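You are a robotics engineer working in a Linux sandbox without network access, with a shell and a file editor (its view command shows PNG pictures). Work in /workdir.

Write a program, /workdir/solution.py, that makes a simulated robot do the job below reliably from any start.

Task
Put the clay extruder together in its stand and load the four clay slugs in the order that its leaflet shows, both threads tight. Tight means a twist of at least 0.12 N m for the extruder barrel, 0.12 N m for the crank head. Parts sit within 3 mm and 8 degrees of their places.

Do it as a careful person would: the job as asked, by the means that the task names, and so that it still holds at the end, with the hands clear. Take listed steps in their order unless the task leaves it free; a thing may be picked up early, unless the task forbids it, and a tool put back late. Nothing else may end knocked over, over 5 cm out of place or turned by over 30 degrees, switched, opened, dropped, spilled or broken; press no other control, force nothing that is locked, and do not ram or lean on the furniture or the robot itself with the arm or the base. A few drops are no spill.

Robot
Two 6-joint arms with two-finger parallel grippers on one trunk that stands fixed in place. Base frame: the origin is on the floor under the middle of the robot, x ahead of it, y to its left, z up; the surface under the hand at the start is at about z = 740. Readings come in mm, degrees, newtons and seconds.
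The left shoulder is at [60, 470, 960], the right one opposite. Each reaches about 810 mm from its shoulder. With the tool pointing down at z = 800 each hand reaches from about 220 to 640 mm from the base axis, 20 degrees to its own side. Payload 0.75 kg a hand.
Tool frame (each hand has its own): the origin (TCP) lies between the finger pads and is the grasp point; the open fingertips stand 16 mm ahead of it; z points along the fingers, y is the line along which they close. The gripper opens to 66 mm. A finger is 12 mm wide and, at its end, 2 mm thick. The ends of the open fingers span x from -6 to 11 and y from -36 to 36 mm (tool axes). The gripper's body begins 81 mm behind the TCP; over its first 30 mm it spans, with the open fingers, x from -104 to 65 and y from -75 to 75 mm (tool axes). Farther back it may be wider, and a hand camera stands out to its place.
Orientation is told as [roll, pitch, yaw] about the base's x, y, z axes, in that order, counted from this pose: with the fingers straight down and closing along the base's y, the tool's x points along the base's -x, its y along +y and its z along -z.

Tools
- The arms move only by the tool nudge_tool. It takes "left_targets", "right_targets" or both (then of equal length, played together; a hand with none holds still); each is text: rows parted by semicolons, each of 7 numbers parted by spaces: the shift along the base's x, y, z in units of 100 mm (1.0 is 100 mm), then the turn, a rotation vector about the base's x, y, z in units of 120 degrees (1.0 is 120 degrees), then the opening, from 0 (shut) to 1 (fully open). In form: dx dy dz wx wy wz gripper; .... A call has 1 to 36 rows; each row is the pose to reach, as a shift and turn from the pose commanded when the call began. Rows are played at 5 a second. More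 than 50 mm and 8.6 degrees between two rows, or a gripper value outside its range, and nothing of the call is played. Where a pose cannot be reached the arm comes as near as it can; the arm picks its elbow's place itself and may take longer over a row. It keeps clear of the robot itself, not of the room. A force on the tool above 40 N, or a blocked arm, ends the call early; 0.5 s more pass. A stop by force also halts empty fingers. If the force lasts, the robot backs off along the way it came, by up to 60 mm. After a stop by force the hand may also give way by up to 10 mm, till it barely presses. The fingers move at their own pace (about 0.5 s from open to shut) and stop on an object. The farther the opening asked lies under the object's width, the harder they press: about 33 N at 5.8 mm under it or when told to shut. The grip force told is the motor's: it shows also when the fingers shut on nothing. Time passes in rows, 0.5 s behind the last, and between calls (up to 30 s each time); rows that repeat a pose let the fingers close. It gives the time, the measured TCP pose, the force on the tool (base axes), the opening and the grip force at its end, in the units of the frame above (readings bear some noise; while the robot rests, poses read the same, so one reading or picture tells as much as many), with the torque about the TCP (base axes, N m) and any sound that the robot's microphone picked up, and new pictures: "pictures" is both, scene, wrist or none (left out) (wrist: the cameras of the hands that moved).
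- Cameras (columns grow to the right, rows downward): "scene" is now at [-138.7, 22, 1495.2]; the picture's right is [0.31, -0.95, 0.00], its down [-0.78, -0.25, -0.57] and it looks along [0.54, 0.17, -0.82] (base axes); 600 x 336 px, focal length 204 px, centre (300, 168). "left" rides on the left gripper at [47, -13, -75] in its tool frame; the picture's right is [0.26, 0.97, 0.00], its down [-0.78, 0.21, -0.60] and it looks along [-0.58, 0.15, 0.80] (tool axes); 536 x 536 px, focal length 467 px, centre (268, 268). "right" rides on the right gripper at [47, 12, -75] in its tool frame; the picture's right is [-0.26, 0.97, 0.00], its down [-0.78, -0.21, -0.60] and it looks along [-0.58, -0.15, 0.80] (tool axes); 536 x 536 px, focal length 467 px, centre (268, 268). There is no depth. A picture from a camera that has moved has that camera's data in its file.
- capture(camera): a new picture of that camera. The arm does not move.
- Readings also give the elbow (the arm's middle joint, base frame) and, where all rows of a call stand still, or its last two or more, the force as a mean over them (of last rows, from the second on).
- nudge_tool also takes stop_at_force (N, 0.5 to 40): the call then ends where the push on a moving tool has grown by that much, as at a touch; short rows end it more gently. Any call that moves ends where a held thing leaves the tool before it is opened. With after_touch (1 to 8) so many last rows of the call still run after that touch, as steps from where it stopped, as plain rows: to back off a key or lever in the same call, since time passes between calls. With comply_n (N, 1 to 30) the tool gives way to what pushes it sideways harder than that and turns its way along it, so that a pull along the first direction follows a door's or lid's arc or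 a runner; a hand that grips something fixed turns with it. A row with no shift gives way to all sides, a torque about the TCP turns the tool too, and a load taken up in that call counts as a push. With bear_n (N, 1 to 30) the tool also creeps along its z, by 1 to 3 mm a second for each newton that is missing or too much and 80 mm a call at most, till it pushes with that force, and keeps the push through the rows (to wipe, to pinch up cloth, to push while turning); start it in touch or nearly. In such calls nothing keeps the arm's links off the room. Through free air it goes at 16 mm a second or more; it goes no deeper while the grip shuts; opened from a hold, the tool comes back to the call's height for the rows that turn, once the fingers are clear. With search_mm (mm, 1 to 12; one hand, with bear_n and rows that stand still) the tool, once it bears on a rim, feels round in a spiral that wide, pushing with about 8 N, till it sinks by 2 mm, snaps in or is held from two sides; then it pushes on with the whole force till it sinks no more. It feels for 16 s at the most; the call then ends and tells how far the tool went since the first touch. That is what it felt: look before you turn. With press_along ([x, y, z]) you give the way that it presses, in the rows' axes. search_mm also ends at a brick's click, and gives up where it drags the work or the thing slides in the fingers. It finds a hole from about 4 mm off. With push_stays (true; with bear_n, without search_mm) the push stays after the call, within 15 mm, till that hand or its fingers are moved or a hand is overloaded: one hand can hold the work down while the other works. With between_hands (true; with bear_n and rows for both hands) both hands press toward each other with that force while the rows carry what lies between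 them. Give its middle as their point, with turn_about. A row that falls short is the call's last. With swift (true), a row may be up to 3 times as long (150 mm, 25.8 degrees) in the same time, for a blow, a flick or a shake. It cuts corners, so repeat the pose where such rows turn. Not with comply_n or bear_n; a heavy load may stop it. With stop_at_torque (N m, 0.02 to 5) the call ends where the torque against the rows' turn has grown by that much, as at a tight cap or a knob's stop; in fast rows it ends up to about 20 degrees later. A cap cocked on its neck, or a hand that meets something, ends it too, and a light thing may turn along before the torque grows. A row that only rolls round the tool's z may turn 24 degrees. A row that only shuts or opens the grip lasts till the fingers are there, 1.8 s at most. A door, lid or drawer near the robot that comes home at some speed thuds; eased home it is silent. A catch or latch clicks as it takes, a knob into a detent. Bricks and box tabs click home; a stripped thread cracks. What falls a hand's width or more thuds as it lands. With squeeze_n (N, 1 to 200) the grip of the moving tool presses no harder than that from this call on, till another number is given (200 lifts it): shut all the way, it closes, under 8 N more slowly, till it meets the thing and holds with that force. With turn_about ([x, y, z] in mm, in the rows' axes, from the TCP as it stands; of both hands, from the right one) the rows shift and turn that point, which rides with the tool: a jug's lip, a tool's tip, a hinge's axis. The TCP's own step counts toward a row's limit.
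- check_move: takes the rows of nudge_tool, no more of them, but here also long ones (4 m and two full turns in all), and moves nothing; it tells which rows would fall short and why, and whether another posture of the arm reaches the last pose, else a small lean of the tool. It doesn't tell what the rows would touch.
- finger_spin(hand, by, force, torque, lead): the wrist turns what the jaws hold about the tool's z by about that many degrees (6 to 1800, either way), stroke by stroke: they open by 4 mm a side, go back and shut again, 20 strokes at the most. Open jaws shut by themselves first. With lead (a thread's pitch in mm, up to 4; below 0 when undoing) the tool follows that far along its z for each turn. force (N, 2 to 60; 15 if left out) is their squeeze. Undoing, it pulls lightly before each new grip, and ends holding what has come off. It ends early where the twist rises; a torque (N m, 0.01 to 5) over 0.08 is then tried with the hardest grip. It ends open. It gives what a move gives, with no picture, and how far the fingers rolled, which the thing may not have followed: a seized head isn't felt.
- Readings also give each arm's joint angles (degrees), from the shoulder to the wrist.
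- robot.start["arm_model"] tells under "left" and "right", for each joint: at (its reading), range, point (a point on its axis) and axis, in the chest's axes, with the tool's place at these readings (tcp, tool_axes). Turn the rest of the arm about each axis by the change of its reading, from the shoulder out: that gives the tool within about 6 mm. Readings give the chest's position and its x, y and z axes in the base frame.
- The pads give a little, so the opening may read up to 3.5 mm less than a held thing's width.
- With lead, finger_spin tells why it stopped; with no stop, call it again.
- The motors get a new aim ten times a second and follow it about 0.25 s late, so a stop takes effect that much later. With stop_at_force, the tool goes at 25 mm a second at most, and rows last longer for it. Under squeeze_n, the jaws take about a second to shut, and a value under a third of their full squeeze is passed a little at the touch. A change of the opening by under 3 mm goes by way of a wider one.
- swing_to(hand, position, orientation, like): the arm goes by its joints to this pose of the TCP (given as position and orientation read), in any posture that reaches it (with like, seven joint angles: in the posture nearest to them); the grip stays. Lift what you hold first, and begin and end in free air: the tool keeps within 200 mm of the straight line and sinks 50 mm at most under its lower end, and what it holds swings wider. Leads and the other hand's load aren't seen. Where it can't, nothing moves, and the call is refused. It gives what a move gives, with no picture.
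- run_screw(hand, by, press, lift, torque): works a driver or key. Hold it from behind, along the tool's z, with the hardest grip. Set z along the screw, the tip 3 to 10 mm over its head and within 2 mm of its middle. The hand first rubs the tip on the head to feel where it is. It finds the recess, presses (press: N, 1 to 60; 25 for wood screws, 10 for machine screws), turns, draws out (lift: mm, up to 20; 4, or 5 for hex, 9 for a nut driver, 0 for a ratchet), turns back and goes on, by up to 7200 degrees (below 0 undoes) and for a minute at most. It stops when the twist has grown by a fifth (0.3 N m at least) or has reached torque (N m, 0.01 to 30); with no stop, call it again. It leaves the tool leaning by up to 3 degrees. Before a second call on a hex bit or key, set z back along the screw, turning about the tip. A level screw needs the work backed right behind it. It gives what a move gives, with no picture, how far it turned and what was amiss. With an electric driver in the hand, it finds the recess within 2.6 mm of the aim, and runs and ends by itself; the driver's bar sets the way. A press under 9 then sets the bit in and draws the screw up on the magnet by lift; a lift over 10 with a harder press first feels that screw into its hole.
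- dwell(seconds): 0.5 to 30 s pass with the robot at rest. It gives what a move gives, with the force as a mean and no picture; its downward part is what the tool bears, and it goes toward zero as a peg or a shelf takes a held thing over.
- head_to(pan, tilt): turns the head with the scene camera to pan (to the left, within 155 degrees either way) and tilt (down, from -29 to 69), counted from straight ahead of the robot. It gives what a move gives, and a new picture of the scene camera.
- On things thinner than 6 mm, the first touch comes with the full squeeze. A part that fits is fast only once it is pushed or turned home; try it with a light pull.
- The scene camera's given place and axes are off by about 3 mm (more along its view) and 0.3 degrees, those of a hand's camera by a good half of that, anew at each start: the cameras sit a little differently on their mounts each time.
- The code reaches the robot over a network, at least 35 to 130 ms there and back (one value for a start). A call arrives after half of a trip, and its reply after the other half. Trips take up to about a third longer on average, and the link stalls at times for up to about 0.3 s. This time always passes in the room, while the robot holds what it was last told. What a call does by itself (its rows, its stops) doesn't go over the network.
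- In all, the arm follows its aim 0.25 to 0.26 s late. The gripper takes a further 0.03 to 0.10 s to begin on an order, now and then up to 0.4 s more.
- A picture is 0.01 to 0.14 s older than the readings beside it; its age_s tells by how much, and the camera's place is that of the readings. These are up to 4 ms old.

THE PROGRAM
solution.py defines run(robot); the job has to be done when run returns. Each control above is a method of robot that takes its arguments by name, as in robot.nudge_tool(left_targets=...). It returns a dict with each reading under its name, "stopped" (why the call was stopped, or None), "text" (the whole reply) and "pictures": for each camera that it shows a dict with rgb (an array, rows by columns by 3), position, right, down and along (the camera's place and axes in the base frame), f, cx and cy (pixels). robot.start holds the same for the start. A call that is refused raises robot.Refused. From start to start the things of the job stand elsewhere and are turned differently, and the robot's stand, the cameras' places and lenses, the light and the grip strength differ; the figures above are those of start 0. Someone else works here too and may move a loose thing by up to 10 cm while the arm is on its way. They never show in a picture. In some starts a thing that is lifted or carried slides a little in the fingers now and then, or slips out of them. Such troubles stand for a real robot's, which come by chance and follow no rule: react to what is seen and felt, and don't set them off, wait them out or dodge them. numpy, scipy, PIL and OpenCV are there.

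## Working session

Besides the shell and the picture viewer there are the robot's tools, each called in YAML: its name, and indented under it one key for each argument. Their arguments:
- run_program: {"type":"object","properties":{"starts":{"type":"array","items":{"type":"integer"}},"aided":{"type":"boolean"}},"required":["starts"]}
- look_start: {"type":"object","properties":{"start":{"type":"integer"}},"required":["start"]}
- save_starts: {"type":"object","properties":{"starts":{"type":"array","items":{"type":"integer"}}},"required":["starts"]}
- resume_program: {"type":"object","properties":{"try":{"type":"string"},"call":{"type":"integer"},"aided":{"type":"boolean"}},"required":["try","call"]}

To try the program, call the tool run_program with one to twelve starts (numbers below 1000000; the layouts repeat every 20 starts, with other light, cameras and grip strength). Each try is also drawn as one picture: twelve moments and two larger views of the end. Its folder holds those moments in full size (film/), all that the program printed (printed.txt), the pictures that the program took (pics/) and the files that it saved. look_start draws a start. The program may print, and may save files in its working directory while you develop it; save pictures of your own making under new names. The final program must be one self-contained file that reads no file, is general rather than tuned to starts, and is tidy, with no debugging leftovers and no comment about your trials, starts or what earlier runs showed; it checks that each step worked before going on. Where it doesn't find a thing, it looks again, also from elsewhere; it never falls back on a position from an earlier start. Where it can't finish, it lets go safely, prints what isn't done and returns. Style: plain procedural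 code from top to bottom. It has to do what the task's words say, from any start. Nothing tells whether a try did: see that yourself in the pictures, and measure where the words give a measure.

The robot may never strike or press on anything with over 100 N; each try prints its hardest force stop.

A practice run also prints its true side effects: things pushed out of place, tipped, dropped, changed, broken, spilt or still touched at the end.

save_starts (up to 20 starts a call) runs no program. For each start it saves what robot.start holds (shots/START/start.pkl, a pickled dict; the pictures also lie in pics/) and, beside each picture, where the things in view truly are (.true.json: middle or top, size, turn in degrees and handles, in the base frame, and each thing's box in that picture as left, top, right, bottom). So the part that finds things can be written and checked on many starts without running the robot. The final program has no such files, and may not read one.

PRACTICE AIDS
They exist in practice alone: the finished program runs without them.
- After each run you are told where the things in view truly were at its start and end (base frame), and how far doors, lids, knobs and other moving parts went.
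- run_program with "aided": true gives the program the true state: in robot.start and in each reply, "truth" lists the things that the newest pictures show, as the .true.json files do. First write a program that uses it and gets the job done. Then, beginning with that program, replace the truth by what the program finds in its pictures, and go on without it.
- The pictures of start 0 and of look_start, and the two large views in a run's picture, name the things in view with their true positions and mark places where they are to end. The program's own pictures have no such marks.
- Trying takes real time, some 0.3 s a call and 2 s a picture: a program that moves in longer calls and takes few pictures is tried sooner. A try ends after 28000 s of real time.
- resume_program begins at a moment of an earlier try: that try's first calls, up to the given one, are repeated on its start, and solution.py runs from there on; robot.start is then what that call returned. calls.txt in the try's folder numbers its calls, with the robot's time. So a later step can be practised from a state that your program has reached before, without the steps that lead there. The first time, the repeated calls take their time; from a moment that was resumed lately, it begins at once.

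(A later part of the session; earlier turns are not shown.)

```bash
cd /workdir/dev/src; cat 25_spot.py 30_arm.py 35_clear.py
```

```text
# ---------------------------------------------------------------- finding things by their colours

CELL = 2.0
GRID = np.stack(np.meshgrid(np.arange(120, 780, CELL), np.arange(-560, 560, CELL), indexing="ij"), -1)


def make_view(picture):
    left, _, right = np.linalg.svd(np.array([picture["right"], picture["down"], picture["along"]]).T)
    rgb = np.asarray(picture["rgb"], np.float32)
    return dict(R=left @ right, p=np.array(picture["position"], float), f=picture["f"],
                c=np.array([picture["cx"], picture["cy"]]) - 0.5, smooth=cv2.GaussianBlur(rgb, (0, 0), 0.6),
                covered=np.zeros(rgb.shape[:2], np.uint8))


def tints_of(colours, background):
    """Tints against a background colour. Darkness counts for less, since shade darkens everything."""
    red, green, blue = np.moveaxis(np.log((colours + 8) / (background + 8)), -1, 0)
    brightness = (red + green + blue) / 3
    return np.stack([red - green, blue - green, np.maximum(brightness, 0.35 * brightness)], -1).astype(np.float32)


def likeness(tints, colour):
    """How much of a colour each tint holds, from 0 to 1; for None, how much it stands out at all."""
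    if colour is None:
        return np.clip(np.linalg.norm(tints, axis=-1) / 0.2 - 0.3, 0, 1)
    wanted = np.array(TINTS[colour], np.float32)
    along = tints @ wanted / (wanted @ wanted)
    across = np.linalg.norm(tints - along[..., None] * wanted, axis=-1)
    return np.clip(along, 0, 1) * np.exp(-(across / (0.05 + 0.3 * np.linalg.norm(wanted))) ** 2)


def from_above(view, image, height):
    """An image of this view redrawn over the grid, as it would be if all lay at this height over the table."""
    pixels = project(view, np.dstack([GRID, np.full(GRID.shape[:2], TABLE + height)]))
    seen = visible(view, pixels.reshape(-1, 2)).reshape(GRID.shape[:2])
    return sample(image, pixels), seen


def table_tints(view, area):
    """The picture's tints against the table, whose colour is the usual one in this area of the grid."""
    colours, seen = from_above(view, view["smooth"], 0)
    colours = colours[seen & area] if (seen & area).any() else view["smooth"].reshape(-1, 3)
    return tints_of(view["smooth"], np.median(colours, axis=0))


def standing_out(view, image, height, radius):
    """For each grid cell, by how much an image is higher in a disc there than in the ring round it."""
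    values, seen = from_above(view, image, height)
    steps = np.arange(-int((radius + 12) / CELL), int((radius + 12) / CELL) + 1) * CELL
    distance = np.hypot(*np.meshgrid(steps, steps))
    disc, ring = distance <= 0.8 * radius, (distance > radius + 4) & (distance <= radius + 12)
    return cv2.filter2D((values * seen).astype(np.float32), -1, disc / disc.sum() - ring / ring.sum())


def peaks(scores, least, count):
    """The highest separate peaks of a score over the grid, as (score, place on the table)."""
    tops = np.argwhere((scores > least) & (scores == cv2.dilate(scores, np.ones((13, 13), np.uint8))))
    found = [(float(scores[row, column]), np.append(GRID[row, column], TABLE)) for row, column in tops]
    return sorted(found, key=lambda peak: -peak[0])[:count]


def work_area(stand, leaflet):
    """1 over the table round the stand, fading outwards; 0 at its socket and behind the leaflet's foot."""
    before_leaflet = (GRID - leaflet[1][:2]) @ leaflet[0][:2, 0] < -6
    local = np.abs((GRID - stand[1][:2]) @ stand[0][:2, :2])
    fading = np.clip(1 - np.maximum(local[..., 1] - 285, 0) / 150, 0.3, 1)
    return (fading * before_leaflet * (local.max(2) < 420) * (local.max(2) > 25)).astype(np.float32)


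def spot(job, view, marks):
    """Where the picture shows something with these marks, as (score, place), the best first."""
    tints = table_tints(view, job["area"] == 1)
    scores = [weight * standing_out(view, likeness(tints, colour), height, radius) for colour, height, radius, weight in marks]
    return peaks(sum(scores) * (scores[0] > 0.06) * job["area"], 0.12, 3)


def spot_in_shade(job, view):
    """Where something in the base's shade is lighter than all else that lies so far from the base."""
    values, seen = from_above(view, np.log(view["smooth"].mean(2) + 8), 12)
    usual = np.ma.median(np.ma.array(values, mask=~seen), axis=1).filled(0)
    strip = (GRID[..., 0] > BASE_EDGE) & (GRID[..., 0] < SHADE_EDGE)
    return peaks(cv2.blur((values - usual[:, None]) * seen, (7, 7)) * strip * job["area"], 0.15, 2)


def find_stand(view):
    """The stand's pose from afar, or None."""
    teal = from_above(view, likeness(table_tints(view, np.abs(GRID - [420, 0]).max(2) < 170), "teal"), 14)[0]
    scores = 2 * cv2.blur(teal, (70, 50)) - cv2.blur(teal, (100, 80))
    fits = [fit_shape(view, STAND, turn(UP * yaw), place, [15, 15, 2, 0.2, 0.2, 10], 4)
            for _, place in peaks(scores, 0.15, 2) for yaw in range(-45, 46, 15)]
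    best = max(fits, key=lambda fit: fit["share"], default=None)
    return (turn(UP * heading(best["R"][:, 0])), np.append(best["p"][:2], TABLE)) if best and best["share"] > 0.45 else None


def find_leaflet(view, stand):
    """The pose of the leaflet behind the stand, or None. Its two dark green drawings tell it from others."""
    dark = [(0, left, up) for left in (-113, -128, -175, -190) for up in (24, 50, 77)] + [(0, 170, 215), (0, 130, 212)]
    paper = [(0, left, up) for left in (-98, -20, 20, 80, 120, 180) for up in (24, 50, 77)] + [(0, -130, 8), (0, -180, 8)]
    brightness = np.log(view["smooth"].mean(2) + 8)
    places = stand + np.array(list(itertools.product(range(80, 320, 5), range(-160, 160, 5), [0])))
    trials = []
    for R in (turn(UP * yaw) for yaw in range(-30, 31, 4)):
        light, shade = (sample(brightness, project(view, places[:, None] + np.array(marks) @ (R @ PAGE).T))
                        for marks in (paper, dark))
        scores = light.mean(1) - light.std(1) - shade.mean(1) - shade.std(1) / 2
        trials.append((scores.max(), R, places[scores.argmax()]))
    fits = [fit_shape(view, LEAFLET, R, p, [10, 10, 3, 0.3, 0.3, 4]) for _, R, p in sorted(trials, key=lambda t: -t[0])[:4]]
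    best = max(fits, key=lambda fit: fit["share"])
    return (best["R"], best["p"]) if best["share"] > 0.7 else None


def read_order(view, leaflet):
    """The slugs' colours as the leaflet's steps 5 to 8 show them, or None if that isn't clear."""
    R, p = leaflet

    def colours_at(places):
        return sample(view["smooth"], project(view, p + np.array(places) @ (R @ PAGE).T)[None])[0]

    patch = np.array(list(itertools.product([0], range(-5, 6), range(-5, 6))))
    shown = []
    for icon in SLUG_ICONS:
        paper = np.median(colours_at(patch + icon + [0, 5, -28]), axis=0)
        red, blue, brightness = tints_of(colours_at(patch + icon), paper).mean(0)
        shown.append("pink" if red > 0.17 else "purple" if blue > 0.13 else "black" if brightness < -0.17 else "white")
    return shown if sorted(shown) == sorted(SLUG_COLOURS) else None


def clutter(job, view):
    """Whatever stands about, as (corners, R, p): low things for small spots, high ones for larger dark patches."""
    tints = table_tints(view, job["area"] == 1)
    spots = standing_out(view, likeness(tints, None), 8, 12) * (job["area"] > 0)
    found = [(SMALL_THING, np.eye(3), place) for _, place in peaks(spots, 0.45, 40)]
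    dark, seen = from_above(view, (tints[..., 2] < -0.22).astype(np.uint8), 0)
    dark = cv2.morphologyEx(dark * seen, cv2.MORPH_OPEN, np.ones((5, 5), np.uint8))
    for column, row, width, depth, _ in cv2.connectedComponentsWithStats(dark)[2][1:]:
        if 60 < CELL * min(depth, width) and CELL * max(depth, width) < 170:
            found.append((box([0, 0, 0], [CELL * depth, CELL * width, 65]), np.eye(3), np.append(GRID[row, column], TABLE)))
    return found


# ---------------------------------------------------------------- the arms

JOINT_AXES = np.eye(3)[[2, 1, 1, 0, 1, 0]]
LINK_TO_TOOL = np.array([[0.0, 0.0, 1.0], [0.0, 1.0, 0.0], [-1.0, 0.0, 0.0]])
STIFFNESS = np.array([1.4, 1.4, 2.5, 0.5, 0.7, 0.25])  # of the joints, in N m a degree
FULL_OPENING = 66.0
HAND_BOX = box([-58, -75, -205], [65, 75, -50])


def new_arm(start, side):
    model = start["arm_model"][side]
    shoulder, elbow, wrist, tool = (np.array(point) for point in
                                    (model["point"][1], model["point"][3], model["point"][5], model["tcp"]))
    lengths = np.linalg.norm([elbow - shoulder, wrist - elbow, tool - wrist], axis=1)
    arm = dict(side=side, shoulder=shoulder + start["chest position"], lengths=lengths, offsets=np.zeros(6),
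               trim=np.zeros(6), asked=FULL_OPENING, width=0.0, camera=None, load=None, aim=None)
    take_readings(arm, start)
    return arm


def take_readings(arm, reply):
    side = arm["side"]
    R = Rotation.from_euler("xyz", reply[side + "_orientation"], degrees=True).as_matrix() @ DOWN
    arm.update(read=(R, np.array(reply[side + "_position"])), opening=reply[side + "_opening"], reply=reply)


def forward(arm, angles):
    """The tool's pose at these joint angles, and how it changes with each of them."""
    upper, fore, hand = arm["lengths"]
    R, p, axes, points = np.eye(3), arm["shoulder"], [], []
    for angle, axis, length in zip(angles, JOINT_AXES, (0, upper, fore, 0, hand, 0)):
        axes.append(R @ axis)
        points.append(p)
        R = R @ turn(axis * angle)
        p = p + R[:, 0] * length
    return R @ LINK_TO_TOOL, p, np.vstack([np.radians(np.cross(axes, p - points)).T, np.transpose(axes)])


def inverse(arm, R, p):
    """The joint angles for a pose, elbow up: swing, shoulder, elbow, forearm roll, wrist, hand roll."""
    upper, fore, hand = arm["lengths"]
    wrist = p - hand * R[:, 2] - arm["shoulder"]
    reach = np.linalg.norm(wrist)
    cosines = [(a * a + reach ** 2 - b * b) / (2 * a * reach) for a, b in ((upper, fore), (fore, upper))]
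    at_shoulder, at_wrist = np.degrees(np.arccos(np.clip(cosines, -1, 1)))
    rise = np.degrees(np.arcsin(wrist[2] / reach))
    rest = turn([0, rise - at_wrist, 0]) @ turn(-UP * heading(wrist)) @ R @ LINK_TO_TOOL.T
    return np.array([heading(wrist), -rise - at_shoulder, at_shoulder + at_wrist, heading([-rest[2, 0], rest[1, 0]]),
                     np.degrees(np.arccos(np.clip(rest[0, 0], -1, 1))), heading([rest[0, 2], rest[0, 1]])])


def error_at(arm, R, p):
    """How far the tool truly lies from this reading: a shift and a rotation vector."""
    error = forward(arm, inverse(arm, R, p))[2] @ arm["offsets"]
    return error[:3], error[3:]


def tool_pose(arm):
    """The tool's true pose, as far as the calibration tells it."""
    R, p = arm["read"]
    shift, twist = error_at(arm, R, p)
    return turn(twist) @ R, p + shift


def joints_for(arm, R, p):
    """The joint readings at which the tool truly has this pose."""
    shift, twist = error_at(arm, R, p)
    return inverse(arm, turn(-twist) @ R, p - shift)


def trunk_room(arm, R, p):
    """How far the hand keeps in front of the robot's own base, or above it."""
    if p[0] > 400:
        return np.inf
    R, p, _ = forward(arm, joints_for(arm, R, p))
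    return max((HAND_BOX @ R.T + p)[:, 0].min() - 152, p[2] - 890)


def slack(arm, R, p):
    """How far a pose keeps off the base and full stretch (mm), a straight wrist and the joints' limits (degrees)."""
    _, shoulder, elbow, forearm, wrist, hand = inverse(arm, R, p)
    spare = arm["lengths"][:2].sum() - np.linalg.norm(p - arm["lengths"][2] * R[:, 2] - arm["shoulder"])
    return min(-12 - shoulder, spare / 2 - 3, 150 - elbow, 85 - abs(forearm), wrist - 18, 120 - wrist, 168 - abs(hand),
               trunk_room(arm, R, p))


def command_for(arm, angles, senses=0.0, press=0.0):
    """The pose to command for these joint readings, while the joints move in these senses (-1, 0 or 1).

    It makes up for sag, friction and the load's weight, and has the tool press down so hard (N).
    """
    R, p, jacobian = forward(arm, angles)
    lever = np.linalg.norm((p - 100 * R[:, 2] - arm["shoulder"])[:2]) / 1000
    sag = np.array([0, 3.26 * lever - 0.16, 0.33, 0, 0, 0])
    friction = np.array([0.16, 0.48 + 1.59 * lever, 0.5, 0.15, 0.27, 0.16])
    lift = (PARTS[arm["load"]["name"]]["weight"] if arm["load"] else 0.0) - press
    return forward(arm, angles - sag + senses * friction + arm["trim"] + lift * np.degrees(jacobian[2]) / 1000 / STIFFNESS)[:2]


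def take_over(job, arm):
    """Have the arm hold the pose that it has, or one just above. After this its commanded pose is known exactly."""
    robot, side = job["robot"], arm["side"]
    arm["trim"] = np.zeros(6)
    for lift in (0, 15, 40):
        R, p = command_for(arm, inverse(arm, *lifted(arm, arm["read"], arm["read"][1][2] + lift)))
        orientation = Rotation.from_matrix(R @ DOWN).as_euler("xyz", degrees=True)
        try:
            take_readings(arm, robot.swing_to(hand=side, position=p.tolist(), orientation=orientation.tolist(),
                                              like=list(arm["reply"][side + "_joint angles"])))
        except robot.Refused:
            continue
        arm["aim"] = R, p
        return
    raise Trouble(f"the {side} arm doesn't take its orders")


def play(job, arm, poses, opening=None, **options):
    """Command the tool through these poses, one a row. Gives why the robot stopped, or None."""
    arm["asked"] = arm["asked"] if opening is None else min(opening, FULL_OPENING)
    for first in range(0, len(poses), 36):
        R_aim, p_aim = arm["aim"]
        rows = [[*(p - p_aim) / 100, *turn_of(R @ R_aim.T) / 120, arm["asked"] / FULL_OPENING]
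                for R, p in poses[first:first + 36]]
        targets = {arm["side"] + "_targets": "; ".join(" ".join(f"{value:.6f}" for value in row) for row in rows)}
        reply = job["robot"].nudge_tool(**targets, **options)
        take_readings(arm, reply)
        if reply["stopped"] or "out of reach" in reply["text"]:
            take_over(job, arm)
            return reply["stopped"] or "out of reach"
        arm["aim"] = poses[first + len(rows) - 1]
    return None


def move(job, arm, poses, opening=None, **options):
    """Play poses where nothing should stop the arm."""
    stopped = play(job, arm, poses, opening, **options)
    if stopped:
        raise Trouble(f"the {arm['side']} arm was stopped: {stopped}")


def spaced(pose_at, step):
    """Poses along a way from 0 to 1, eased at both ends, at most `step` mm and 8 degrees apart."""
    count = 1
    while True:
        shares = np.linspace(0, 1, count + 1)
        poses = [pose_at(share) for share in 0.4 * shares + 0.6 * shares ** 2 * (3 - 2 * shares)]
        longest = max(max(np.linalg.norm(q - p) / step, np.linalg.norm(turn_of(S @ R.T)) / 8)
                      for (R, p), (S, q) in zip(poses, poses[1:]))
        if longest <= 1:
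            return poses[1:]
        count = int(count * longest) + 1


def straight(start, end, step=30.0):
    twist = turn_of(end[0] @ start[0].T)
    return spaced(lambda share: (turn(twist * share) @ start[0], start[1] + (end[1] - start[1]) * share), step)


def by_joints(arm, start, end, step=45.0):
    first, last = inverse(arm, *start), inverse(arm, *end)
    return spaced(lambda share: forward(arm, first + (last - first) * share)[:2], step)


def commands(arm, way, press=0.0):
    """The poses to command so that the tool truly goes through those of a way, and then rests without creeping."""
    last, senses, poses = inverse(arm, *arm["read"]), np.zeros(6), [arm["aim"]]
    for pose in way:
        angles = joints_for(arm, *pose)
        moving = np.abs(angles - last) > 0.06
        senses[moving], last[moving] = np.sign(angles - last)[moving], angles[moving]
        poses += straight(poses[-1], command_for(arm, angles, senses, press), 48.0)
    poses += poses[-1:] + straight(poses[-1], command_for(arm, angles, 0.0, press), 48.0)
    return poses[1:] + poses[-1:] * 2


def glide(job, arm, R, p, step=12.0, press=0.0):
    """Move the tool straight to a pose."""
    move(job, arm, commands(arm, straight(tool_pose(arm), (R, p), step), press))


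def steer(job, arm, R, p, near=1.0, level=1.5):
    """Move the tool to a pose in free air, and correct it till it is within `near` sideways and `level` in height.

    Where the joints' friction makes it jump to and fro, more and more is allowed.
    """
    miss = np.zeros(3)
    for attempt in range(14):
        R_now, p_now = tool_pose(arm)
        before, miss = miss, p - p_now
        off = max(np.linalg.norm(miss[:2]) / near, abs(miss[2]) / level, np.linalg.norm(turn_of(R @ R_now.T)) / near)
        if off < max(1, 0.4 + attempt / 7):
            return
        if attempt > 1 and max(np.linalg.norm(miss[:2]), -miss[2]) > 8 and np.linalg.norm(miss - before) < 2:
            raise Trouble(f"something is in the {arm['side']} hand's way")
        glide(job, arm, R, p)
        arm["trim"] = arm["trim"] + 0.4 * (joints_for(arm, R, p) - inverse(arm, *arm["read"]))


def press_down(job, arm, R, p, hardest):
    """Lower the tool to a pose, pressing up to so hard (N) where it meets something. Gives how far above it stays."""
    press, gap = 0.0, tool_pose(arm)[1][2] - p[2]
    while press <= hardest and gap > 0.8:
        glide(job, arm, R, p + UP * max(gap - 4, 0), 2.0, press)
        before, gap = gap, tool_pose(arm)[1][2] - p[2]
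        if before - gap < 0.7:
            press += max(0.5, press)
    return gap


# ---------------------------------------------------------------- keeping clear

# A finger's cross-sections, as (z, x from, x to, y from, y to), with y counted from its pad.
FINGER = np.array([(16, -2, 8, 0, 1.75), (-24, -15.9, 15.9, 3.7, 19.5), (-60, -28.4, 23, 7, 35.5)])
# The boxes that hold the rest of the hand: its rail, its camera, the mount behind and the wrist.
HAND_PARTS = [((-35, -75, -111), (35, 75, -81)), ((35, -28, -150), (65, 28, -68)),
              ((-104, -28, -140), (-50, 28, -83)), ((-40, -40, -200), (40, 40, -120))]
SAG = 10.0


def fingers(opening):
    corners = np.array([(x, y + opening / 2, row[0]) for row in FINGER for x in row[1:3] for y in row[3:]])
    return make_shape([corners, corners * [1, -1, 1]])


def skin(low, high):
    """Points over the faces of a box, close enough together that no part fits between them."""
    points = np.array(list(itertools.product(*(np.linspace(a, b, int((b - a) / 20) + 2) for a, b in zip(low, high)))))
    return points[((points == low) | (points == high)).any(1)]


def hand_points(opening):
    """Points over the outside of the hand, in the tool's frame."""
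    heights = np.arange(16, -70, -12)
    rows = np.transpose([np.interp(-heights, -FINGER[:, 0], column) for column in FINGER.T])
    edges = np.array([(x, y + opening / 2, row[0]) for row in rows for x in np.linspace(*row[1:3], 3) for y in row[3:]])
    return np.vstack([edges, edges * [1, -1, 1]] + [skin(*corners) for corners in HAND_PARTS])


def load_points(load):
    """The corners of a held part, in the tool's frame."""
    return np.vstack(PARTS[load["name"]]["shape"]["solids"]) @ load["R"].T + load["p"]


def bulk(points):
    """The faces of an upright prism round these points."""
    normals = np.vstack([loop(1, 0, 12)[:-1], UP, -UP])
    return np.c_[normals, -(points @ normals.T).max(0)]


def obstacles(job, apart_from=None):
    """The faces of all solids that stand about, but for things at these places, and where each solid's faces begin."""
    things = [(solid, *job["stand"]) for solid in assembly(job)["solids"]] + job["clutter"]
    things += [(np.vstack(PARTS[name]["shape"]["solids"]), *pose) for name, pose in job["places"].items()]
    solids = [bulk(points @ R.T + p) for points, R, p in things
              if apart_from is None or np.linalg.norm((p - apart_from)[..., :2], axis=-1).min() > 26]
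    solids += placed(LEAFLET, *job["leaflet"])["planes"] + placed(NEIGHBOURS, np.eye(3), job["leaflet"][1])["planes"]
    solids += BASE["planes"]
    return np.vstack(solids), np.cumsum([0] + [len(planes) for planes in solids[:-1]])


def clearance(solids, points):
    """How far these points keep off the solids, at the least."""
    planes, firsts = solids
    return np.maximum.reduceat(points @ planes[:, :3].T + planes[:, 3], firsts, axis=1).min()


def comfort(arm, solids, points, R, p):
    """How well a pose suits: up to 10 with room to spare, under 0 if out of reach or in touch with something."""
    room = min(slack(arm, R, p), 10.0)
    if room < 0:
        return room
    over_table = (points[points[:, 2] < -25] @ R[2]).min() + p[2] - TABLE
    return min(room, 0.7 * over_table, 0.7 * clearance(solids, points @ R.T + p))


def outward(arm, place):
    """The heading from the arm's shoulder to a place."""
    return heading(place - arm["shoulder"])


def lifted(arm, pose, z=0.0):
    """The pose raised to at least this height, and leaned as far as the arm's reach asks for."""
    R, p = pose[0], np.append(pose[1][:2], max(pose[1][2], z))
    axis = turn(UP * outward(arm, p))[:, 1]
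    for angle in range(70):
        leaned = turn(-angle * axis) @ R
        if inverse(arm, leaned, p)[2] > 16:
            break
    return leaned, p


def travel(job, arm, R, p, opening=None):
    """Go to a pose, over whatever stands in the way."""
    start, goal = tool_pose(arm), (R, p)
    solids, points = obstacles(job), hand_points(FULL_OPENING)
    if arm["load"]:
        points = np.vstack([points, load_points(arm["load"])[::5]])
    ways = []
    for z in np.arange(min(start[1][2], goal[1][2]), TABLE + 330, 20):
        high_start, high_goal = lifted(arm, start, z), lifted(arm, goal, z)
        across = by_joints(arm, high_start, high_goal, 30.0 if arm["load"] else 40.0)
        sweep = [(points @ S.T + q - UP * SAG, trunk_room(arm, S, q)) for S, q in by_joints(arm, high_start, high_goal, 20.0)]
        room = min(min(clearance(solids, swept), swept[:, 2].min() - TABLE, 5 * off_base) for swept, off_base in sweep)
        ways.append((room, straight(start, high_start, 20.0) + across + straight(high_goal, goal, 20.0)))
        if room > 20:
            break
    arm["trim"] = np.zeros(6)
    move(job, arm, commands(arm, max(ways, key=lambda way: way[0])[1]), opening)


def park(job, arm):
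    """Take the hand to its own side, out of the head camera's view and the other arm's way."""
    goal = pointing(0, 0), np.array([330, arm["shoulder"][1], TABLE + 260])
    if np.linalg.norm(arm["read"][1] - goal[1]) < 60:
        return
    if job["stand"]:
        travel(job, arm, *goal)
    else:
        move(job, arm, commands(arm, by_joints(arm, arm["read"], goal, 40.0)))
```

```bash
cd /workdir/dev/src; cat 40_see.py 50_find.py
```

```text
# ---------------------------------------------------------------- looking with the hand's camera

ORIGIN = np.eye(3), np.zeros(3)
LOWEST_LOOK = TABLE + 135


def tool_view(job, arm):
    """A new picture of the hand's camera, placed in the tool's frame, with the fingers marked as covered."""
    move(job, arm, [arm["aim"]], pictures="wrist")
    view = make_view(arm["reply"]["pictures"][arm["side"]])
    R, p = arm["read"]
    view["R"], view["p"] = arm["camera"] or (R.T @ view["R"], R.T @ (view["p"] - p))
    if not arm["camera"]:
        find_camera(arm, view)
    cover(view, fingers(max(arm["opening"], 17)), *ORIGIN)
    return view


def find_camera(arm, view):
    """Learn how the camera sits on its mount, from where it sees the open fingertips."""
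    view["covered"][int(0.62 * len(view["covered"])):] = 1
    fit = fit_shape(view, fingers(arm["opening"]), *ORIGIN, [1.7] * 3 + [0.17] * 3, 20)
    view["covered"][:] = 0
    if fit["share"] > 0.6:
        arm["camera"] = view["R"], view["p"] = fit["R"].T @ view["R"], fit["R"].T @ (view["p"] - fit["p"])


def best_fit(view, shape, starts, spread, search):
    fits = [fit_shape(view, shape, R, p, spread, search) for R, p in starts]
    return max(fits, key=lambda fit: fit["share"] * min(fit["count"], 40))


def measure_load(arm, view):
    """Measure how the part sits between the pads now. It may have slid along them, or swung about them."""
    load = arm["load"]
    part = PARTS[load["name"]]
    pivot = load["p"] + load["R"][:, 2] * part["grip"][0]
    down = -tool_pose(arm)[0][2] * [1, 0, 1]
    shape = raised(part["shape"], -part["grip"][0])
    far = range(0, 25 if load["name"] in TALL_PARTS else 13, 3)
    for swings, slides, enough in (((0, -6, 6), (0, -3, 3), 0.65), ((0, -10, 10, -20, 20), far, 0.45)):
        starts = [(turn([0, swing, 0]) @ load["R"], pivot + slide * down) for swing in swings for slide in slides]
        fit = best_fit(view, shape, starts, [2.5, 0.4, 2.5, 0.7, 3, 0.7], 10)
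        if fit["share"] > enough and holds(arm):
            load.update(R=fit["R"], p=fit["p"] - fit["R"][:, 2] * part["grip"][0])
            cover(view, part["shape"], load["R"], load["p"], 4)
            return
    raise Trouble(f"the {load['name']} is not in the fingers as it should be")


def holds(arm):
    """Whether the fingers are shut on something as wide as what they were to grip."""
    return arm["asked"] == 0 and -4.5 < arm["opening"] - arm["width"] < 0.2 * arm["width"]


def look(job, arm):
    """A new picture of the hand's camera, placed in the base frame. A held part is measured anew in it."""
    view = tool_view(job, arm)
    if arm["load"]:
        measure_load(arm, view)
    arm["view"] = view
    R, p = tool_pose(arm)
    return dict(view, R=R @ view["R"], p=R @ view["p"] + p)


def look_at(job, arm, target, distance=270.0, swing=0.0, tilt=0.0):
    """Take a picture of a place from afar, with the hand turned as near to swing and tilt as suits, or give None."""
    solids, points = obstacles(job, target), hand_points(FULL_OPENING)
    camera = np.array([47, -12 * np.sign(arm["shoulder"][1]), -75])
    sight = np.array([-0.49, 0.12 * np.sign(arm["shoulder"][1]), 0.86])
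    choices = []
    for turned, tilted in itertools.product(range(-80, 81, 20), range(-16, 33, 8)):
        R = pointing(outward(arm, target) + turned, tilted)
        p = target - R @ (camera + distance * sight)
        p[2] = max(p[2], LOWEST_LOOK)
        line = np.linspace(target, p + R @ camera, 30)[2:]
        hidden = clearance(solids, line + UP * 6) < 6
        choices.append((min(comfort(arm, solids, points, R, p - UP * SAG), 8) - 6 * hidden
                        - abs(turned - swing) / 40 - abs(tilted - tilt) / 12, R, p))
    score, R, p = max(choices, key=lambda choice: choice[0])
    if score < -6:
        return None
    travel(job, arm, R, p, FULL_OPENING)
    return look(job, arm)


def look_down(job, arm, target):
    """Take a picture from straight above a place."""
    solids, points = obstacles(job), hand_points(FULL_OPENING)
    choices = []
    for turned, tilted in itertools.product(range(-160, 161, 20), (-16, -24, -32)):
        R = pointing(outward(arm, target) + turned, tilted)
        p = target + UP * 140 - R @ arm["camera"][1]
        choices.append((comfort(arm, solids, points, R, p - UP * SAG) - abs(turned) / 100, R, p))
    _, R, p = max(choices, key=lambda choice: choice[0])
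    travel(job, arm, R, p, FULL_OPENING)
    return look(job, arm)


def calibrate(job):
    """Learn how far each joint lies from its reading, and where the stand is, from several views of the stand."""
    state = np.zeros(18)
    cov = np.diag(np.square([1.5, 1.5, 1.5, 3, 3, 3] * 2 + [15, 15, 0.7, 0.1, 0.1, 6]))
    R_given, p_given = job["stand"]
    shape = raised(STAND, -30)
    for first, arm in zip((0, 6), job["arms"]):
        good = 0
        for distance, swing, tilt in ((310, 0, 0), (230, 60, 0), (230, -60, 0), (260, 0, 24), (220, 0, -8),
                                      (300, 40, 8), (300, -40, 8)):
            R, p = job["stand"][0], job["stand"][1] + UP * 30
            view = look_at(job, arm, p, distance, swing, tilt)
            if not view:
                continue
            jacobian = forward(arm, inverse(arm, *arm["read"]))[2]
            model = np.c_[np.zeros((6, 12)), np.eye(6)]
            model[:, first:first + 6] = -jacobian
            model[:3, first:first + 6] -= np.radians(np.cross(jacobian[3:].T, p - arm["read"][1])).T
            doubt = model @ cov @ model.T + np.diag(np.square([1, 1, 1, 0.3, 0.3, 0.3]))
            errors = np.random.default_rng(0).multivariate_normal(np.zeros(6), doubt, 10 if good else 40)
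            fit = best_fit(view, shape, [(turn(error[3:]) @ R, p + error[:3]) for error in errors],
                           2 * np.sqrt(np.diag(doubt)) + 1, 20 if good else 45)
            if fit["share"] < 0.5 or not arm["camera"]:
                continue
            gain = cov @ model.T @ np.linalg.inv(doubt + 2 * fit["cov"])
            state += gain @ np.r_[fit["p"] - p, turn_of(fit["R"] @ R.T)]
            cov -= gain @ model @ cov
            job["arms"][0]["offsets"], job["arms"][1]["offsets"] = state[:6].copy(), state[6:12].copy()
            job["stand"] = turn(state[15:]) @ R_given, p_given + state[12:15]
            good += 1
            if good == 5:
                break
        park(job, arm)
        if good < 3:
            raise Trouble(f"the {arm['side']} hand's camera doesn't make out the stand")


# ---------------------------------------------------------------- finding the parts

SURE = 0.75  # the share of a part's edges from which on it is not mistaken for another thing


def scene_view(job, pan=0.0, tilt=56.0):
    """A picture of the head's camera, with both arms out of its way."""
    for arm in job["arms"]:
        park(job, arm)
    return make_view(job["robot"].head_to(pan=pan, tilt=tilt)["pictures"]["scene"])


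def survey(job):
    """Find the stand and the leaflet, and read the slugs' order."""
    for pan, tilt in ((0, 56), (0, 45), (15, 50), (-15, 50), (8, 38), (-8, 62)):
        view = scene_view(job, pan, tilt)
        stand = find_stand(view)
        leaflet = stand and find_leaflet(view, stand[1])
        order = leaflet and read_order(view, leaflet)
        if order:
            job.update(stand=stand, leaflet=leaflet, order=order, area=work_area(stand, leaflet))
            job["clutter"] = clutter(job, view)
            return
    raise Trouble("the stand and its leaflet were not made out")


def fit_part(view, name, R, p, doubt, search, any_turn=False):
    """Fit an upright part near this pose. Its place is least sure along the line of sight."""
    part = PARTS[name]
    turns = range(0, part["period"], 15) if any_turn and part["period"] else [0]
    away = turn(UP * heading(p - view["p"]))[:, 0]
    shifts = (0, -1, 1, -2, 2) if len(turns) == 1 else (0, -1, 1)
    starts = [(turn(UP * angle) @ R, p + shift * doubt * away) for angle in turns for shift in shifts]
    return best_fit(view, part["shape"], starts, [doubt, doubt, 2.5, 0.5, 0.5, 8 if part["period"] else 0], search)


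def merit(fit):
    """How far a part's fit is to be believed. Parts seldom lean, and a leaning fit may be the true pose's mirror image."""
    return (fit["share"] - min(abs(wrapped(lean(fit["R"]), 90)), 20) / 150) * min(fit["count"], 45)


def fit_fallen(view, name, turns, middle, doubt, search):
    """Fit a part that may lie any way and on anything, with its body near this point and turned about as one of these.

    So free a fit meets more edges by chance, which is taken off its share.
    """
    height = PARTS[name]["body"]
    shape = raised(PARTS[name]["shape"], -height)
    fit = max((fit_shape(view, shape, R, middle, [doubt] * 3 + [10] * 3, search) for R in turns), key=merit)
    return dict(fit, p=fit["p"] - fit["R"][:, 2] * height, share=fit["share"] - 0.08)


def ways_to_lie(name):
    """Orientations near all those in which a fallen part may come to rest."""
    if name in TALL_PARTS:
        ways = itertools.product(range(0, 360, 12), [100 if name == "crank" else 90], [0])
    elif name == "nozzle":
        ways = itertools.product(range(0, 360, 30), range(0, 181, 30), (0, 30))
    else:
        ways = itertools.product(range(0, 360, 30), (0, 25) if name == "die" else (0, 30, 60, 90), [0])
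    return [turn(UP * yaw) @ turn([0, tip, 0]) @ turn(UP * roll) for yaw, tip, roll in ways if tip % 180 or yaw == 0]


def middle_of(name, R, p):
    """The middle of a part's body."""
    return p + R[:, 2] * PARTS[name]["body"]


def without_others(job, view, name):
    """The view with the robot's base, the extruder and the tall parts other than this one marked as covered."""
    pixels = np.moveaxis(np.indices(view["covered"].shape)[::-1], 0, -1)
    view = dict(view, covered=view["covered"] | (at_height(view, pixels, BASE_TOP)[..., 0] < BASE_EDGE))
    plate, *above_plate = assembly(job)["solids"]
    cover(view, dict(solids=above_plate + [plate] * (name not in job["fallen"])), *job["stand"], 0)
    for other, pose in job["places"].items():
        if other != name and other in TALL_PARTS:
            cover(view, PARTS[other]["shape"], *pose, 1)
    return view


def spotted(job, view, name):
    """The places at which a picture shows something like this part, upright."""
    view = without_others(job, view, name)
    return [place for _, place in spot(job, view, PARTS[name]["marks"]) + (spot_in_shade(job, view) if name == "white" else [])]


def spotted_fallen(job, view, name):
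    """The points at which a picture shows something like this part's body, if the part may have fallen."""
    if name not in job["fallen"]:
        return []
    view, radius = without_others(job, view, name), PARTS[name]["width"] / 2
    spots = [found for colour in PARTS[name]["looks"] for found in spot(job, view, [(colour, radius, radius + 2, 1.0)])]
    return [place + UP * radius for _, place in sorted(spots, key=lambda found: -found[0])]


def looks_right(job, view, name, fit):
    """Whether the small thing that was fitted has this part's colour. White looks grey in the shade."""
    middle = middle_of(name, fit["R"], fit["p"])
    inside = middle + np.vstack([loop(14 if name == "nozzle" else 4, z, 12) for z in (-4, 0, 4)])
    tint = np.median(sample(table_tints(view, job["area"] == 1), project(view, inside)[None])[0], axis=0)
    colour = min(SLUG_COLOURS + ("brass", "blue"), key=lambda colour: np.linalg.norm(tint - TINTS[colour]))
    return ("white" if colour == "black" and tint[2] > -0.28 and middle[0] < SHADE_EDGE else colour) in PARTS[name]["looks"]


def blotchiness(view, p):
    """How uneven the top of a slug at p looks. Clay is plain, unlike print that happens to show the same edges."""
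    top = p + np.vstack([loop(radius, 15, 12) for radius in (1.5, 3, 4.5, 6)])
    brightness = sample(view["smooth"], project(view, top)[None])[0].mean(1)
    return brightness.std() / (brightness.mean() + 25)


def recognise(job, view, name):
    """The best fit of a part to a picture of a hand's camera, or None."""
    alone = without_others(job, view, name)
    fits = [fit_part(alone, name, np.eye(3), place + UP * 15 * (name == "die"), 9, 16, any_turn=True)
            for place in spotted(job, view, name)]
    if name in SLUG_COLOURS:
        fits = [dict(fit, share=fit["share"] - 3 * blotchiness(view, fit["p"]) * (fit["p"][0] > SHADE_EDGE)) for fit in fits]
    fallen = [fit_fallen(alone, name, ways_to_lie(name), middle, 6, 12) for middle in spotted_fallen(job, view, name)]
    fits = [fit for fit in fits + [fit for fit in fallen if fit["count"] > 30]
            if fit["share"] > 0.55 and fit["count"] > 20 and (name not in SLUG_COLOURS or looks_right(job, view, name, fit))]
    return max(fits, key=merit, default=None)


def nearer_arm(job, place):
    return min(job["arms"], key=lambda arm: np.linalg.norm((place - arm["shoulder"])[:2]))


def take_turn(job, arm):
    """Have the other arm make room for this one."""
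    park(job, job["arms"][arm is job["arms"][0]])
    job["working"] = arm
    return arm


def sight(job, name, place):
    """Look for a part round a place with the nearer hand's camera, and from other sides where it is only glimpsed.

    Gives its pose from a clear and well centred picture, or None.
    """
    for swing in (0, 0, 50, -50):
        arm = take_turn(job, nearer_arm(job, place))
        facing_base = 70 * np.sign(outward(arm, place)) * (place[0] < SHADE_EDGE)
        view = look_at(job, arm, place + UP * PARTS[name]["height"] / 2, 270 - abs(swing), swing + facing_base)
        fit = view and recognise(job, view, name)
        if not fit:
            break
        before, place = place, np.append(middle_of(name, fit["R"], fit["p"])[:2], TABLE)
        if fit["share"] > SURE and np.linalg.norm((place - before)[:2]) < 45:
            return fit["R"], fit["p"]
    return None


def at_stand(job, place):
    return np.linalg.norm((place - job["stand"][1])[:2]) < 25


def perched(job, arm, name):
    """The pose of a fallen part that lies on top of the mouth instead of in it, or None."""
    entry = mouth_place(job) + UP * 5
    view = look_at(job, arm, entry, 200)
    fits = [fit_fallen(view, name, ways_to_lie(name), middle, 4, 20) for middle in [entry, *(entry + loop(11, 0, 3)[:3])] if view]
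    fit = max((fit for fit in fits if fit["share"] > 0.68 and looks_right(job, view, name, fit)), key=merit, default=None)
    return fit and (fit["R"], fit["p"])


def locate(job, view, name):
    """Find a part: where the head spots it, where it was last seen, then all over the table, from the base on."""
    likely = spotted_fallen(job, view, name) + spotted(job, view, name)
    last_seen = [job["places"].pop(name)[1]] if name in job["places"] else []
    everywhere = [np.array([x, job["stand"][1][1] + y, TABLE]) for x in np.linspace(205, job["stand"][1][0] + 110, 3)
                  for y in (0, 150, -150, 300, -300)]
    for place in likely[:1] + last_seen + likely[1:] + everywhere:
        pose = name in job["fallen"] and at_stand(job, place) and perched(job, take_turn(job, nearer_arm(job, place)), name)
        pose = pose or sight(job, name, np.append(place[:2], TABLE))
        if pose:
            job["places"][name] = pose
            return
    job["fallen"].add(name)
    raise Trouble(f"the {name} was not found")


def look_for(job, name):
    """Find a part, and the tall ones too if they are no longer where they were: they stand in the hands' way."""
    view = scene_view(job)
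    job["clutter"] = clutter(job, view)
    for other in TALL_PARTS:
        known = job["places"].get(other)
        stayed = known and any(np.linalg.norm((place - known[1])[:2]) < 25 for place in spotted(job, view, other))
        if other != name and other not in job["put_in"] and not stayed:
            locate(job, view, other)
    locate(job, view, name)
```

```bash
cd /workdir/dev/src; cat 60_handle.py
```

```text
# ---------------------------------------------------------------- picking up and putting in

SOCKET_TOP = 50.75
SHIFTS = np.vstack([np.zeros(3), 3 * np.eye(3), -3 * np.eye(3)])


def assembly(job):
    """The stand with those parts in it that show from outside."""
    return joined([STAND] + [placed(PARTS[name]["shape"], *pose) for name, pose in job["seats"].items()])


def mouth(job):
    """The uppermost part in the stand, with its origin in the mouth that takes the next one, and that mouth's height."""
    if not job["seats"]:
        return raised(STAND, -SOCKET_TOP), SOCKET_TOP
    name, (_, seat) = list(job["seats"].items())[-1]
    return raised(PARTS[name]["shape"], -PARTS[name]["height"]), seat[2] + PARTS[name]["height"]


def mouth_place(job):
    return job["stand"][1] + UP * mouth(job)[1]


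def tool_place(grip, R, p):
    """The tool's position for gripping, turned as R, at the point p."""
    return p - R @ [grip[1], 0, grip[2]]


def grip_pose(grip, p, yaw, tilt):
    """The tool's pose for gripping an upright part that stands at p."""
    R = pointing(yaw, tilt)
    return R, tool_place(grip, R, p + UP * grip[0])


def best_yaw(arm, grip, solids, points, R, p, tilt, period):
    """How well it suits to hold a part at this pose, and the best yaw for that."""
    middle = outward(arm, p)
    first = middle + wrapped(heading(R[:, 1]) - middle, period) if period else middle
    yaws = [yaw for yaw in first + np.arange(-12, 13) * (period or 10) if abs(yaw - middle) <= 120]
    return max((comfort(arm, solids, points, *grip_pose(grip, p, yaw, tilt)) - abs(yaw - middle) / 90, yaw) for yaw in yaws)


def entry_yaw(job, arm, name, solids, grip, tilt):
    """How well it suits to bring a part to the mouth with this grip and tilt, and the best yaw for that."""
    points = hand_points(PARTS[name]["width"] + 18)
    return best_yaw(arm, grip, solids, points, job["stand"][0], mouth_place(job) + UP * 15, tilt, 60 * (name == "nozzle"))


def plan(job, name):
    """Choose the arm and how to turn the tool for picking a part up, such that it can be put in as well."""
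    part = PARTS[name]
    R, p = job["places"][name]
    round_part, round_stand = obstacles(job, p), obstacles(job, job["stand"][1])
    points = hand_points(part["width"] + 18)
    coming_in = np.vstack([points, points - [0, 0, 25]])
    best = dict(score=-np.inf)
    for tilt, arm in itertools.product(sorted(range(-16, 57, 4), key=abs), job["arms"]):
        if best["score"] > 10 - abs(tilt) / 8:
            break
        picking, yaw = best_yaw(arm, part["grip"], round_part, coming_in, R, p, tilt, part["period"])
        score = min(picking, entry_yaw(job, arm, name, round_stand, part["grip"], tilt)[0]) - abs(tilt) / 8
        if score > best["score"]:
            best = dict(score=score, arm=arm, R=pointing(yaw, tilt))
    return best


def set_fingers(job, arm, opening, **options):
    move(job, arm, [arm["aim"]] * 2, opening, **options)


def rise(job, arm, height):
    """Lift the tool straight up."""
    pose = tool_pose(arm)
    glide(job, arm, *lifted(arm, pose, pose[1][2] + height))


def over(arm, name, grip, R, p):
    """The pose from which the open fingers come down round a part, to the pose R, p."""
    return lifted(arm, (R, p - R[:, 2] * (PARTS[name]["height"] - grip[0] - grip[2] + 32)))


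def close_in(job, arm, name, R, p, level=1.3):
    """Bring the open fingers down round a part, to within `level` of this pose's height."""
    arm["asked"] = min(PARTS[name]["width"] + 18, FULL_OPENING)
    steer(job, arm, *lifted(arm, (R, p - R[:, 2] * 8)), 2.5, 4)
    steer(job, arm, R, p, 1.1, level)


def shut_on(job, arm, name, by_its_ends=False):
    set_fingers(job, arm, 0, squeeze_n=PARTS[name]["squeeze"])
    arm["width"] = PARTS[name]["height" if by_its_ends else "width"]
    if not holds(arm):
        raise Trouble(f"the fingers did not close on the {name}")


def pick(job, arm, name, grip, R):
    """Grip a part with the tool turned as R, and lift it.

    On the stand, the fingertips keep above the mouth. Near the base, the part is drawn out from under its edge.
    """
    R_part, p_part = job["places"][name]
    travel(job, arm, *over(arm, name, grip, R, tool_place(grip, R, p_part + R_part[:, 2] * grip[0])), FULL_OPENING)
    view = look(job, arm)
    if name in job["fallen"]:
        fit = fit_fallen(view, name, [R_part], middle_of(name, R_part, p_part), 4, 25)
    else:
        fit = fit_part(view, name, R_part, p_part, 4, 25)
    if fit["share"] < 0.55 or np.linalg.norm(fit["p"] - p_part) > 20:
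        raise Trouble(f"the {name} is no longer where it was")
    job["places"][name] = fit["R"], fit["p"]
    R = fit["R"] @ R_part.T @ R
    p = tool_place(grip, R, fit["p"] + fit["R"][:, 2] * grip[0])
    if at_stand(job, p):
        tips = box([-2, -PARTS[name]["width"] / 2, 16], [8, PARTS[name]["width"] / 2, 16])
        p[2] = max(p[2], mouth_place(job)[2] + 2 - (tips @ R[2]).min())
        close_in(job, arm, name, R, p)
    elif name == "die" and name in job["fallen"]:
        close_in(job, arm, name, R, p + UP * 5)
        press_down(job, arm, R, p - UP * 3, 0.5)
    else:
        close_in(job, arm, name, R, p)
    shut_on(job, arm, name, abs(R[:, 1] @ fit["R"][:, 2]) > 0.7)
    R, p = tool_pose(arm)
    off_base = np.array([np.clip(SHADE_EDGE - p[0], 0, 15), 0, 0])
    off_middle = R[:, 1] @ (middle_of(name, fit["R"], fit["p"]) - p)
    arm["load"] = dict(name=name, R=R.T @ fit["R"], p=R.T @ (fit["p"] - p) - [0, off_middle, 0],
                       origin=(fit["R"], fit["p"] + off_base))
    del job["places"][name]
    glide(job, arm, *lifted(arm, (R, p + off_base), p[2] + 25))


def holding_pose(arm, R, p):
    """The tool's pose that holds its load at p, upright in the frame R, with the pads closing along that frame's y."""
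    load = arm["load"]
    up = load["R"][:, 2]
    sideways = np.array([0, 1, 0]) - up * up[1]
    sideways /= np.linalg.norm(sideways)
    R_tool = R @ np.array([np.cross(sideways, up), sideways, up])
    return R_tool, p - R_tool @ load["p"]


def measure_mouth(job, view):
    """The pose of the stand's uppermost mouth as this picture shows it."""
    top, height = mouth(job)
    R, p = job["stand"][0], job["stand"][1] + UP * height
    whole = best_fit(view, raised(assembly(job), -height), [(R, p + shift) for shift in SHIFTS], [3, 3, 3, 1, 1, 1.5], 16)
    fit = fit_shape(view, top, whole["R"], whole["p"], [1.5, 1.5, 0.7, 1, 1, 1.5])
    if fit["share"] < 0.45 or fit["count"] < 20:
        raise Trouble("the extruder doesn't show as it should")
    return whole["R"], fit["p"]


def hover(job, arm, yaw):
    """Bring the load over the mouth, as little to one side as lets the camera see it, and measure both."""
    entry = mouth_place(job)
    rim = entry + loop(15, 0)
    choices = []
    for x, y in itertools.product(range(-30, 31, 5), repeat=2):
        R, p = holding_pose(arm, turn(UP * yaw), entry + turn(UP * yaw) @ [x, y, 16])
        seen = visible(arm["view"], project(arm["view"], (rim - p) @ R)).mean()
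        choices.append((min(seen, 0.85) - np.hypot(x, y) / 70 + min(slack(arm, R, p) - 3, 0) / 10, R, p))
    _, R, p = max(choices, key=lambda choice: choice[0])
    travel(job, arm, *lifted(arm, (R, p)))
    return measure_mouth(job, look(job, arm))


def let_go(job, arm, height, back=0.0):
    """Stop pressing, open the fingers, and draw the hand so far back along them and then up by this height."""
    arm["load"] = None
    glide(job, arm, *tool_pose(arm))
    set_fingers(job, arm, FULL_OPENING)
    if back:
        R, p = tool_pose(arm)
        glide(job, arm, *lifted(arm, (R, p - R[:, 2] * back)))
    rise(job, arm, height)


def above_grip(name, grip="grip"):
    """How far the open hand has to rise to come clear of a part."""
    return PARTS[name]["height"] - PARTS[name][grip][0] + 25


def fingertip_room(arm):
    """How far the load may go into the mouth before the fingertips meet the rim. With the crank they pass outside it."""
    load = arm["load"]
    return np.inf if load["name"] == "crank" else min((np.array([x, 0, 16]) - load["p"]) @ load["R"][:, 2] for x in (-3, 9))


def line_up(job, arm, name):
    """Hold the load just over the mouth, turned to fit. Gives its frame and the mouth's place."""
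    up, foot = arm["load"]["R"][:, 2], arm["load"]["p"]
    tilt = heading([-up[2], -up[0]])
    suits, yaw = entry_yaw(job, arm, name, obstacles(job, job["stand"][1]), (0, foot[0], foot[2]), tilt)
    if suits < -5:
        raise Trouble(f"the {name} has swung in the fingers, too far to be put in")
    R_mouth, entry = hover(job, arm, yaw)
    R = R_mouth @ turn(UP * (yaw - heading(R_mouth[:, 0])))
    if name == "nozzle":
        held = R_mouth.T @ holding_pose(arm, R, entry)[0] @ arm["load"]["R"]
        R = R @ turn(-UP * wrapped(heading(held[:, 0]), 60))
    steer(job, arm, *holding_pose(arm, R, entry + R[:, 2] * 11), 2, 3)
    look(job, arm)
    steer(job, arm, *holding_pose(arm, R, entry + R[:, 2] * max(3.5, 1.5 - fingertip_room(arm))), 0.6, 1.5)
    return R, entry


def lower(job, arm, name, R, entry):
    """Lower the load into the mouth as far as the fingertips allow, which with the die is not at all. Tells if it went in."""
    wanted, enough, hardest = PARTS[name]["entering"]
    depth = min(wanted, fingertip_room(arm) - 1)
    return not wanted or press_down(job, arm, *holding_pose(arm, R, entry - R[:, 2] * depth), hardest) < max(depth - enough, 1.5)


def note_put_in(job, arm):
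    """Note that the load is now in the stand."""
    name = arm["load"]["name"]
    if "rest" in PARTS[name]:
        turned = heading((job["stand"][0].T @ tool_pose(arm)[0] @ arm["load"]["R"])[:, 0])
        job["seats"][name] = turn(UP * turned * (name == "crank")), UP * PARTS[name]["rest"]
    job["put_in"].append(name)


def put_in(job, arm, name):
    """Set the load into the mouth and let go of it. A loose part slides down the rest of the way."""
    look(job, arm)
    for _ in range(3):
        if lower(job, arm, name, *line_up(job, arm, name)):
            break
        rise(job, arm, 20)
    else:
        raise Trouble(f"the {name} did not go in")
    note_put_in(job, arm)
    let_go(job, arm, above_grip(name))


def set_down(job, arm, R_part, place):
    """Set the load down on a place, turned as R_part, and let go of it."""
    load = arm["load"]
    R = R_part @ load["R"].T
    middle = R @ middle_of(load["name"], load["R"], load["p"])
    p = place - [middle[0], middle[1], (load_points(load) @ R[2]).min()]
    rise(job, arm, 25)
    travel(job, arm, *lifted(arm, (R, p + UP * 15)))
    press_down(job, arm, R, p - UP * 3, 0.0)
    job["places"][load["name"]] = R_part, R @ load["p"] + p
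    let_go(job, arm, above_grip(load["name"]), 25)


# ---------------------------------------------------------------- standing a fallen part up

def clear_place(job, arm, solids):
    """A place on the table that has room round it and lies well within the arm's reach."""
    places = job["stand"][1] + [(x, y, 0) for x in range(-120, 101, 20) for y in range(-260, 261, 20)]
    return max(places, key=lambda place: min(clearance(solids, place + loop(5, 5, 4)), 70)
               - abs(np.linalg.norm((place - arm["shoulder"])[:2]) - 450) / 8)


def settling(name, angle):
    """What it costs to let go of a part that leans by this angle: the least if it surely drops on its foot."""
    quarters = round(abs(angle) / 90)
    tipping = heading([PARTS[name]["height"], PARTS[name]["width"]])
    off = abs(wrapped(angle, 90))
    return 7 * quarters + off / 15 if off < (90 - tipping if quarters == 1 else tipping) / 2 else np.inf


def ways_to_turn(job, arm, name, grip, points):
    """The ways to move a fallen part to a clear place, as (worth, its orientation, the tool's, its pose there).

    Gripped by its sides, it can be tipped up. Gripped by its ends, it can only be laid down more handily.
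    """
    part, R_part, solids = PARTS[name], job["places"][name][0], obstacles(job)
    place = clear_place(job, arm, solids)
    settings = [(*best_yaw(arm, grip, solids, points, np.eye(3), place, tilt, 0), tilt) for tilt in range(-50, 81, 5)]
    crosswise = pointing(best_yaw(arm, grip, solids, points, turn(UP * outward(arm, place)), place, 0, 180)[1], 0)
    ends = [R_part] if "seat" in part else [R_part, R_part @ turn([180, 0, 0])]
    ways = []
    for tilt in range(-180, 180, 5):
        worth, R_there = max(((room / 2 - settling(name, wrapped(tilt - lower)) + np.cos(np.radians(lower)), pointing(yaw, lower))
                              for room, yaw, lower in settings if room > 0), key=lambda way: way[0], default=(-np.inf, DOWN))
        ways += [(worth, end, end @ pointing(yaw, tilt), R_there)
                 for end in ends for yaw in range(0, 360, 30 if part["period"] else 10)]
        ways += [(-15, R_part, R_part @ turn([side, 0, 0]) @ pointing(0, tilt), crosswise)
                 for side in (90, -90) if name not in TALL_PARTS]
    return [(worth - R[2, 2], end, R, (R_there @ R.T @ end, place)) for worth, end, R, R_there in ways
            if worth > -np.inf and R[2, 2] < -0.55 and abs(R[2, 1]) < 0.15]


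def turn_over(job, name):
    """Pick a fallen part up and set it down upright, or else so that it can be stood up next time."""
    part, (R_part, foot) = PARTS[name], job["places"][name]
    grip, middle = (part["body"], 3, 16 if name == "die" else 12), middle_of(name, R_part, foot)
    solids = obstacles(job, np.linspace(foot, foot + R_part[:, 2] * part["height"], 5))
    points = hand_points(part["width"] + 18)
    choices = []
    for arm in job["arms"]:
        for worth, end, R, goal in ways_to_turn(job, arm, name, grip, points):
            room = comfort(arm, solids, points, R, tool_place(grip, R, middle + UP * 5))
            if room > 0:
                choices.append((worth + room, arm, end, R, goal))
    if not choices:
        raise Trouble(f"the {name} lies where no hand can grip it")
    _, arm, end, R, goal = max(choices, key=lambda choice: choice[0])
    job["places"][name] = end, middle - end[:, 2] * grip[0]
    pick(job, take_turn(job, arm), name, grip, R)
    arm["load"]["origin"] = goal
    set_down(job, arm, *goal)
```

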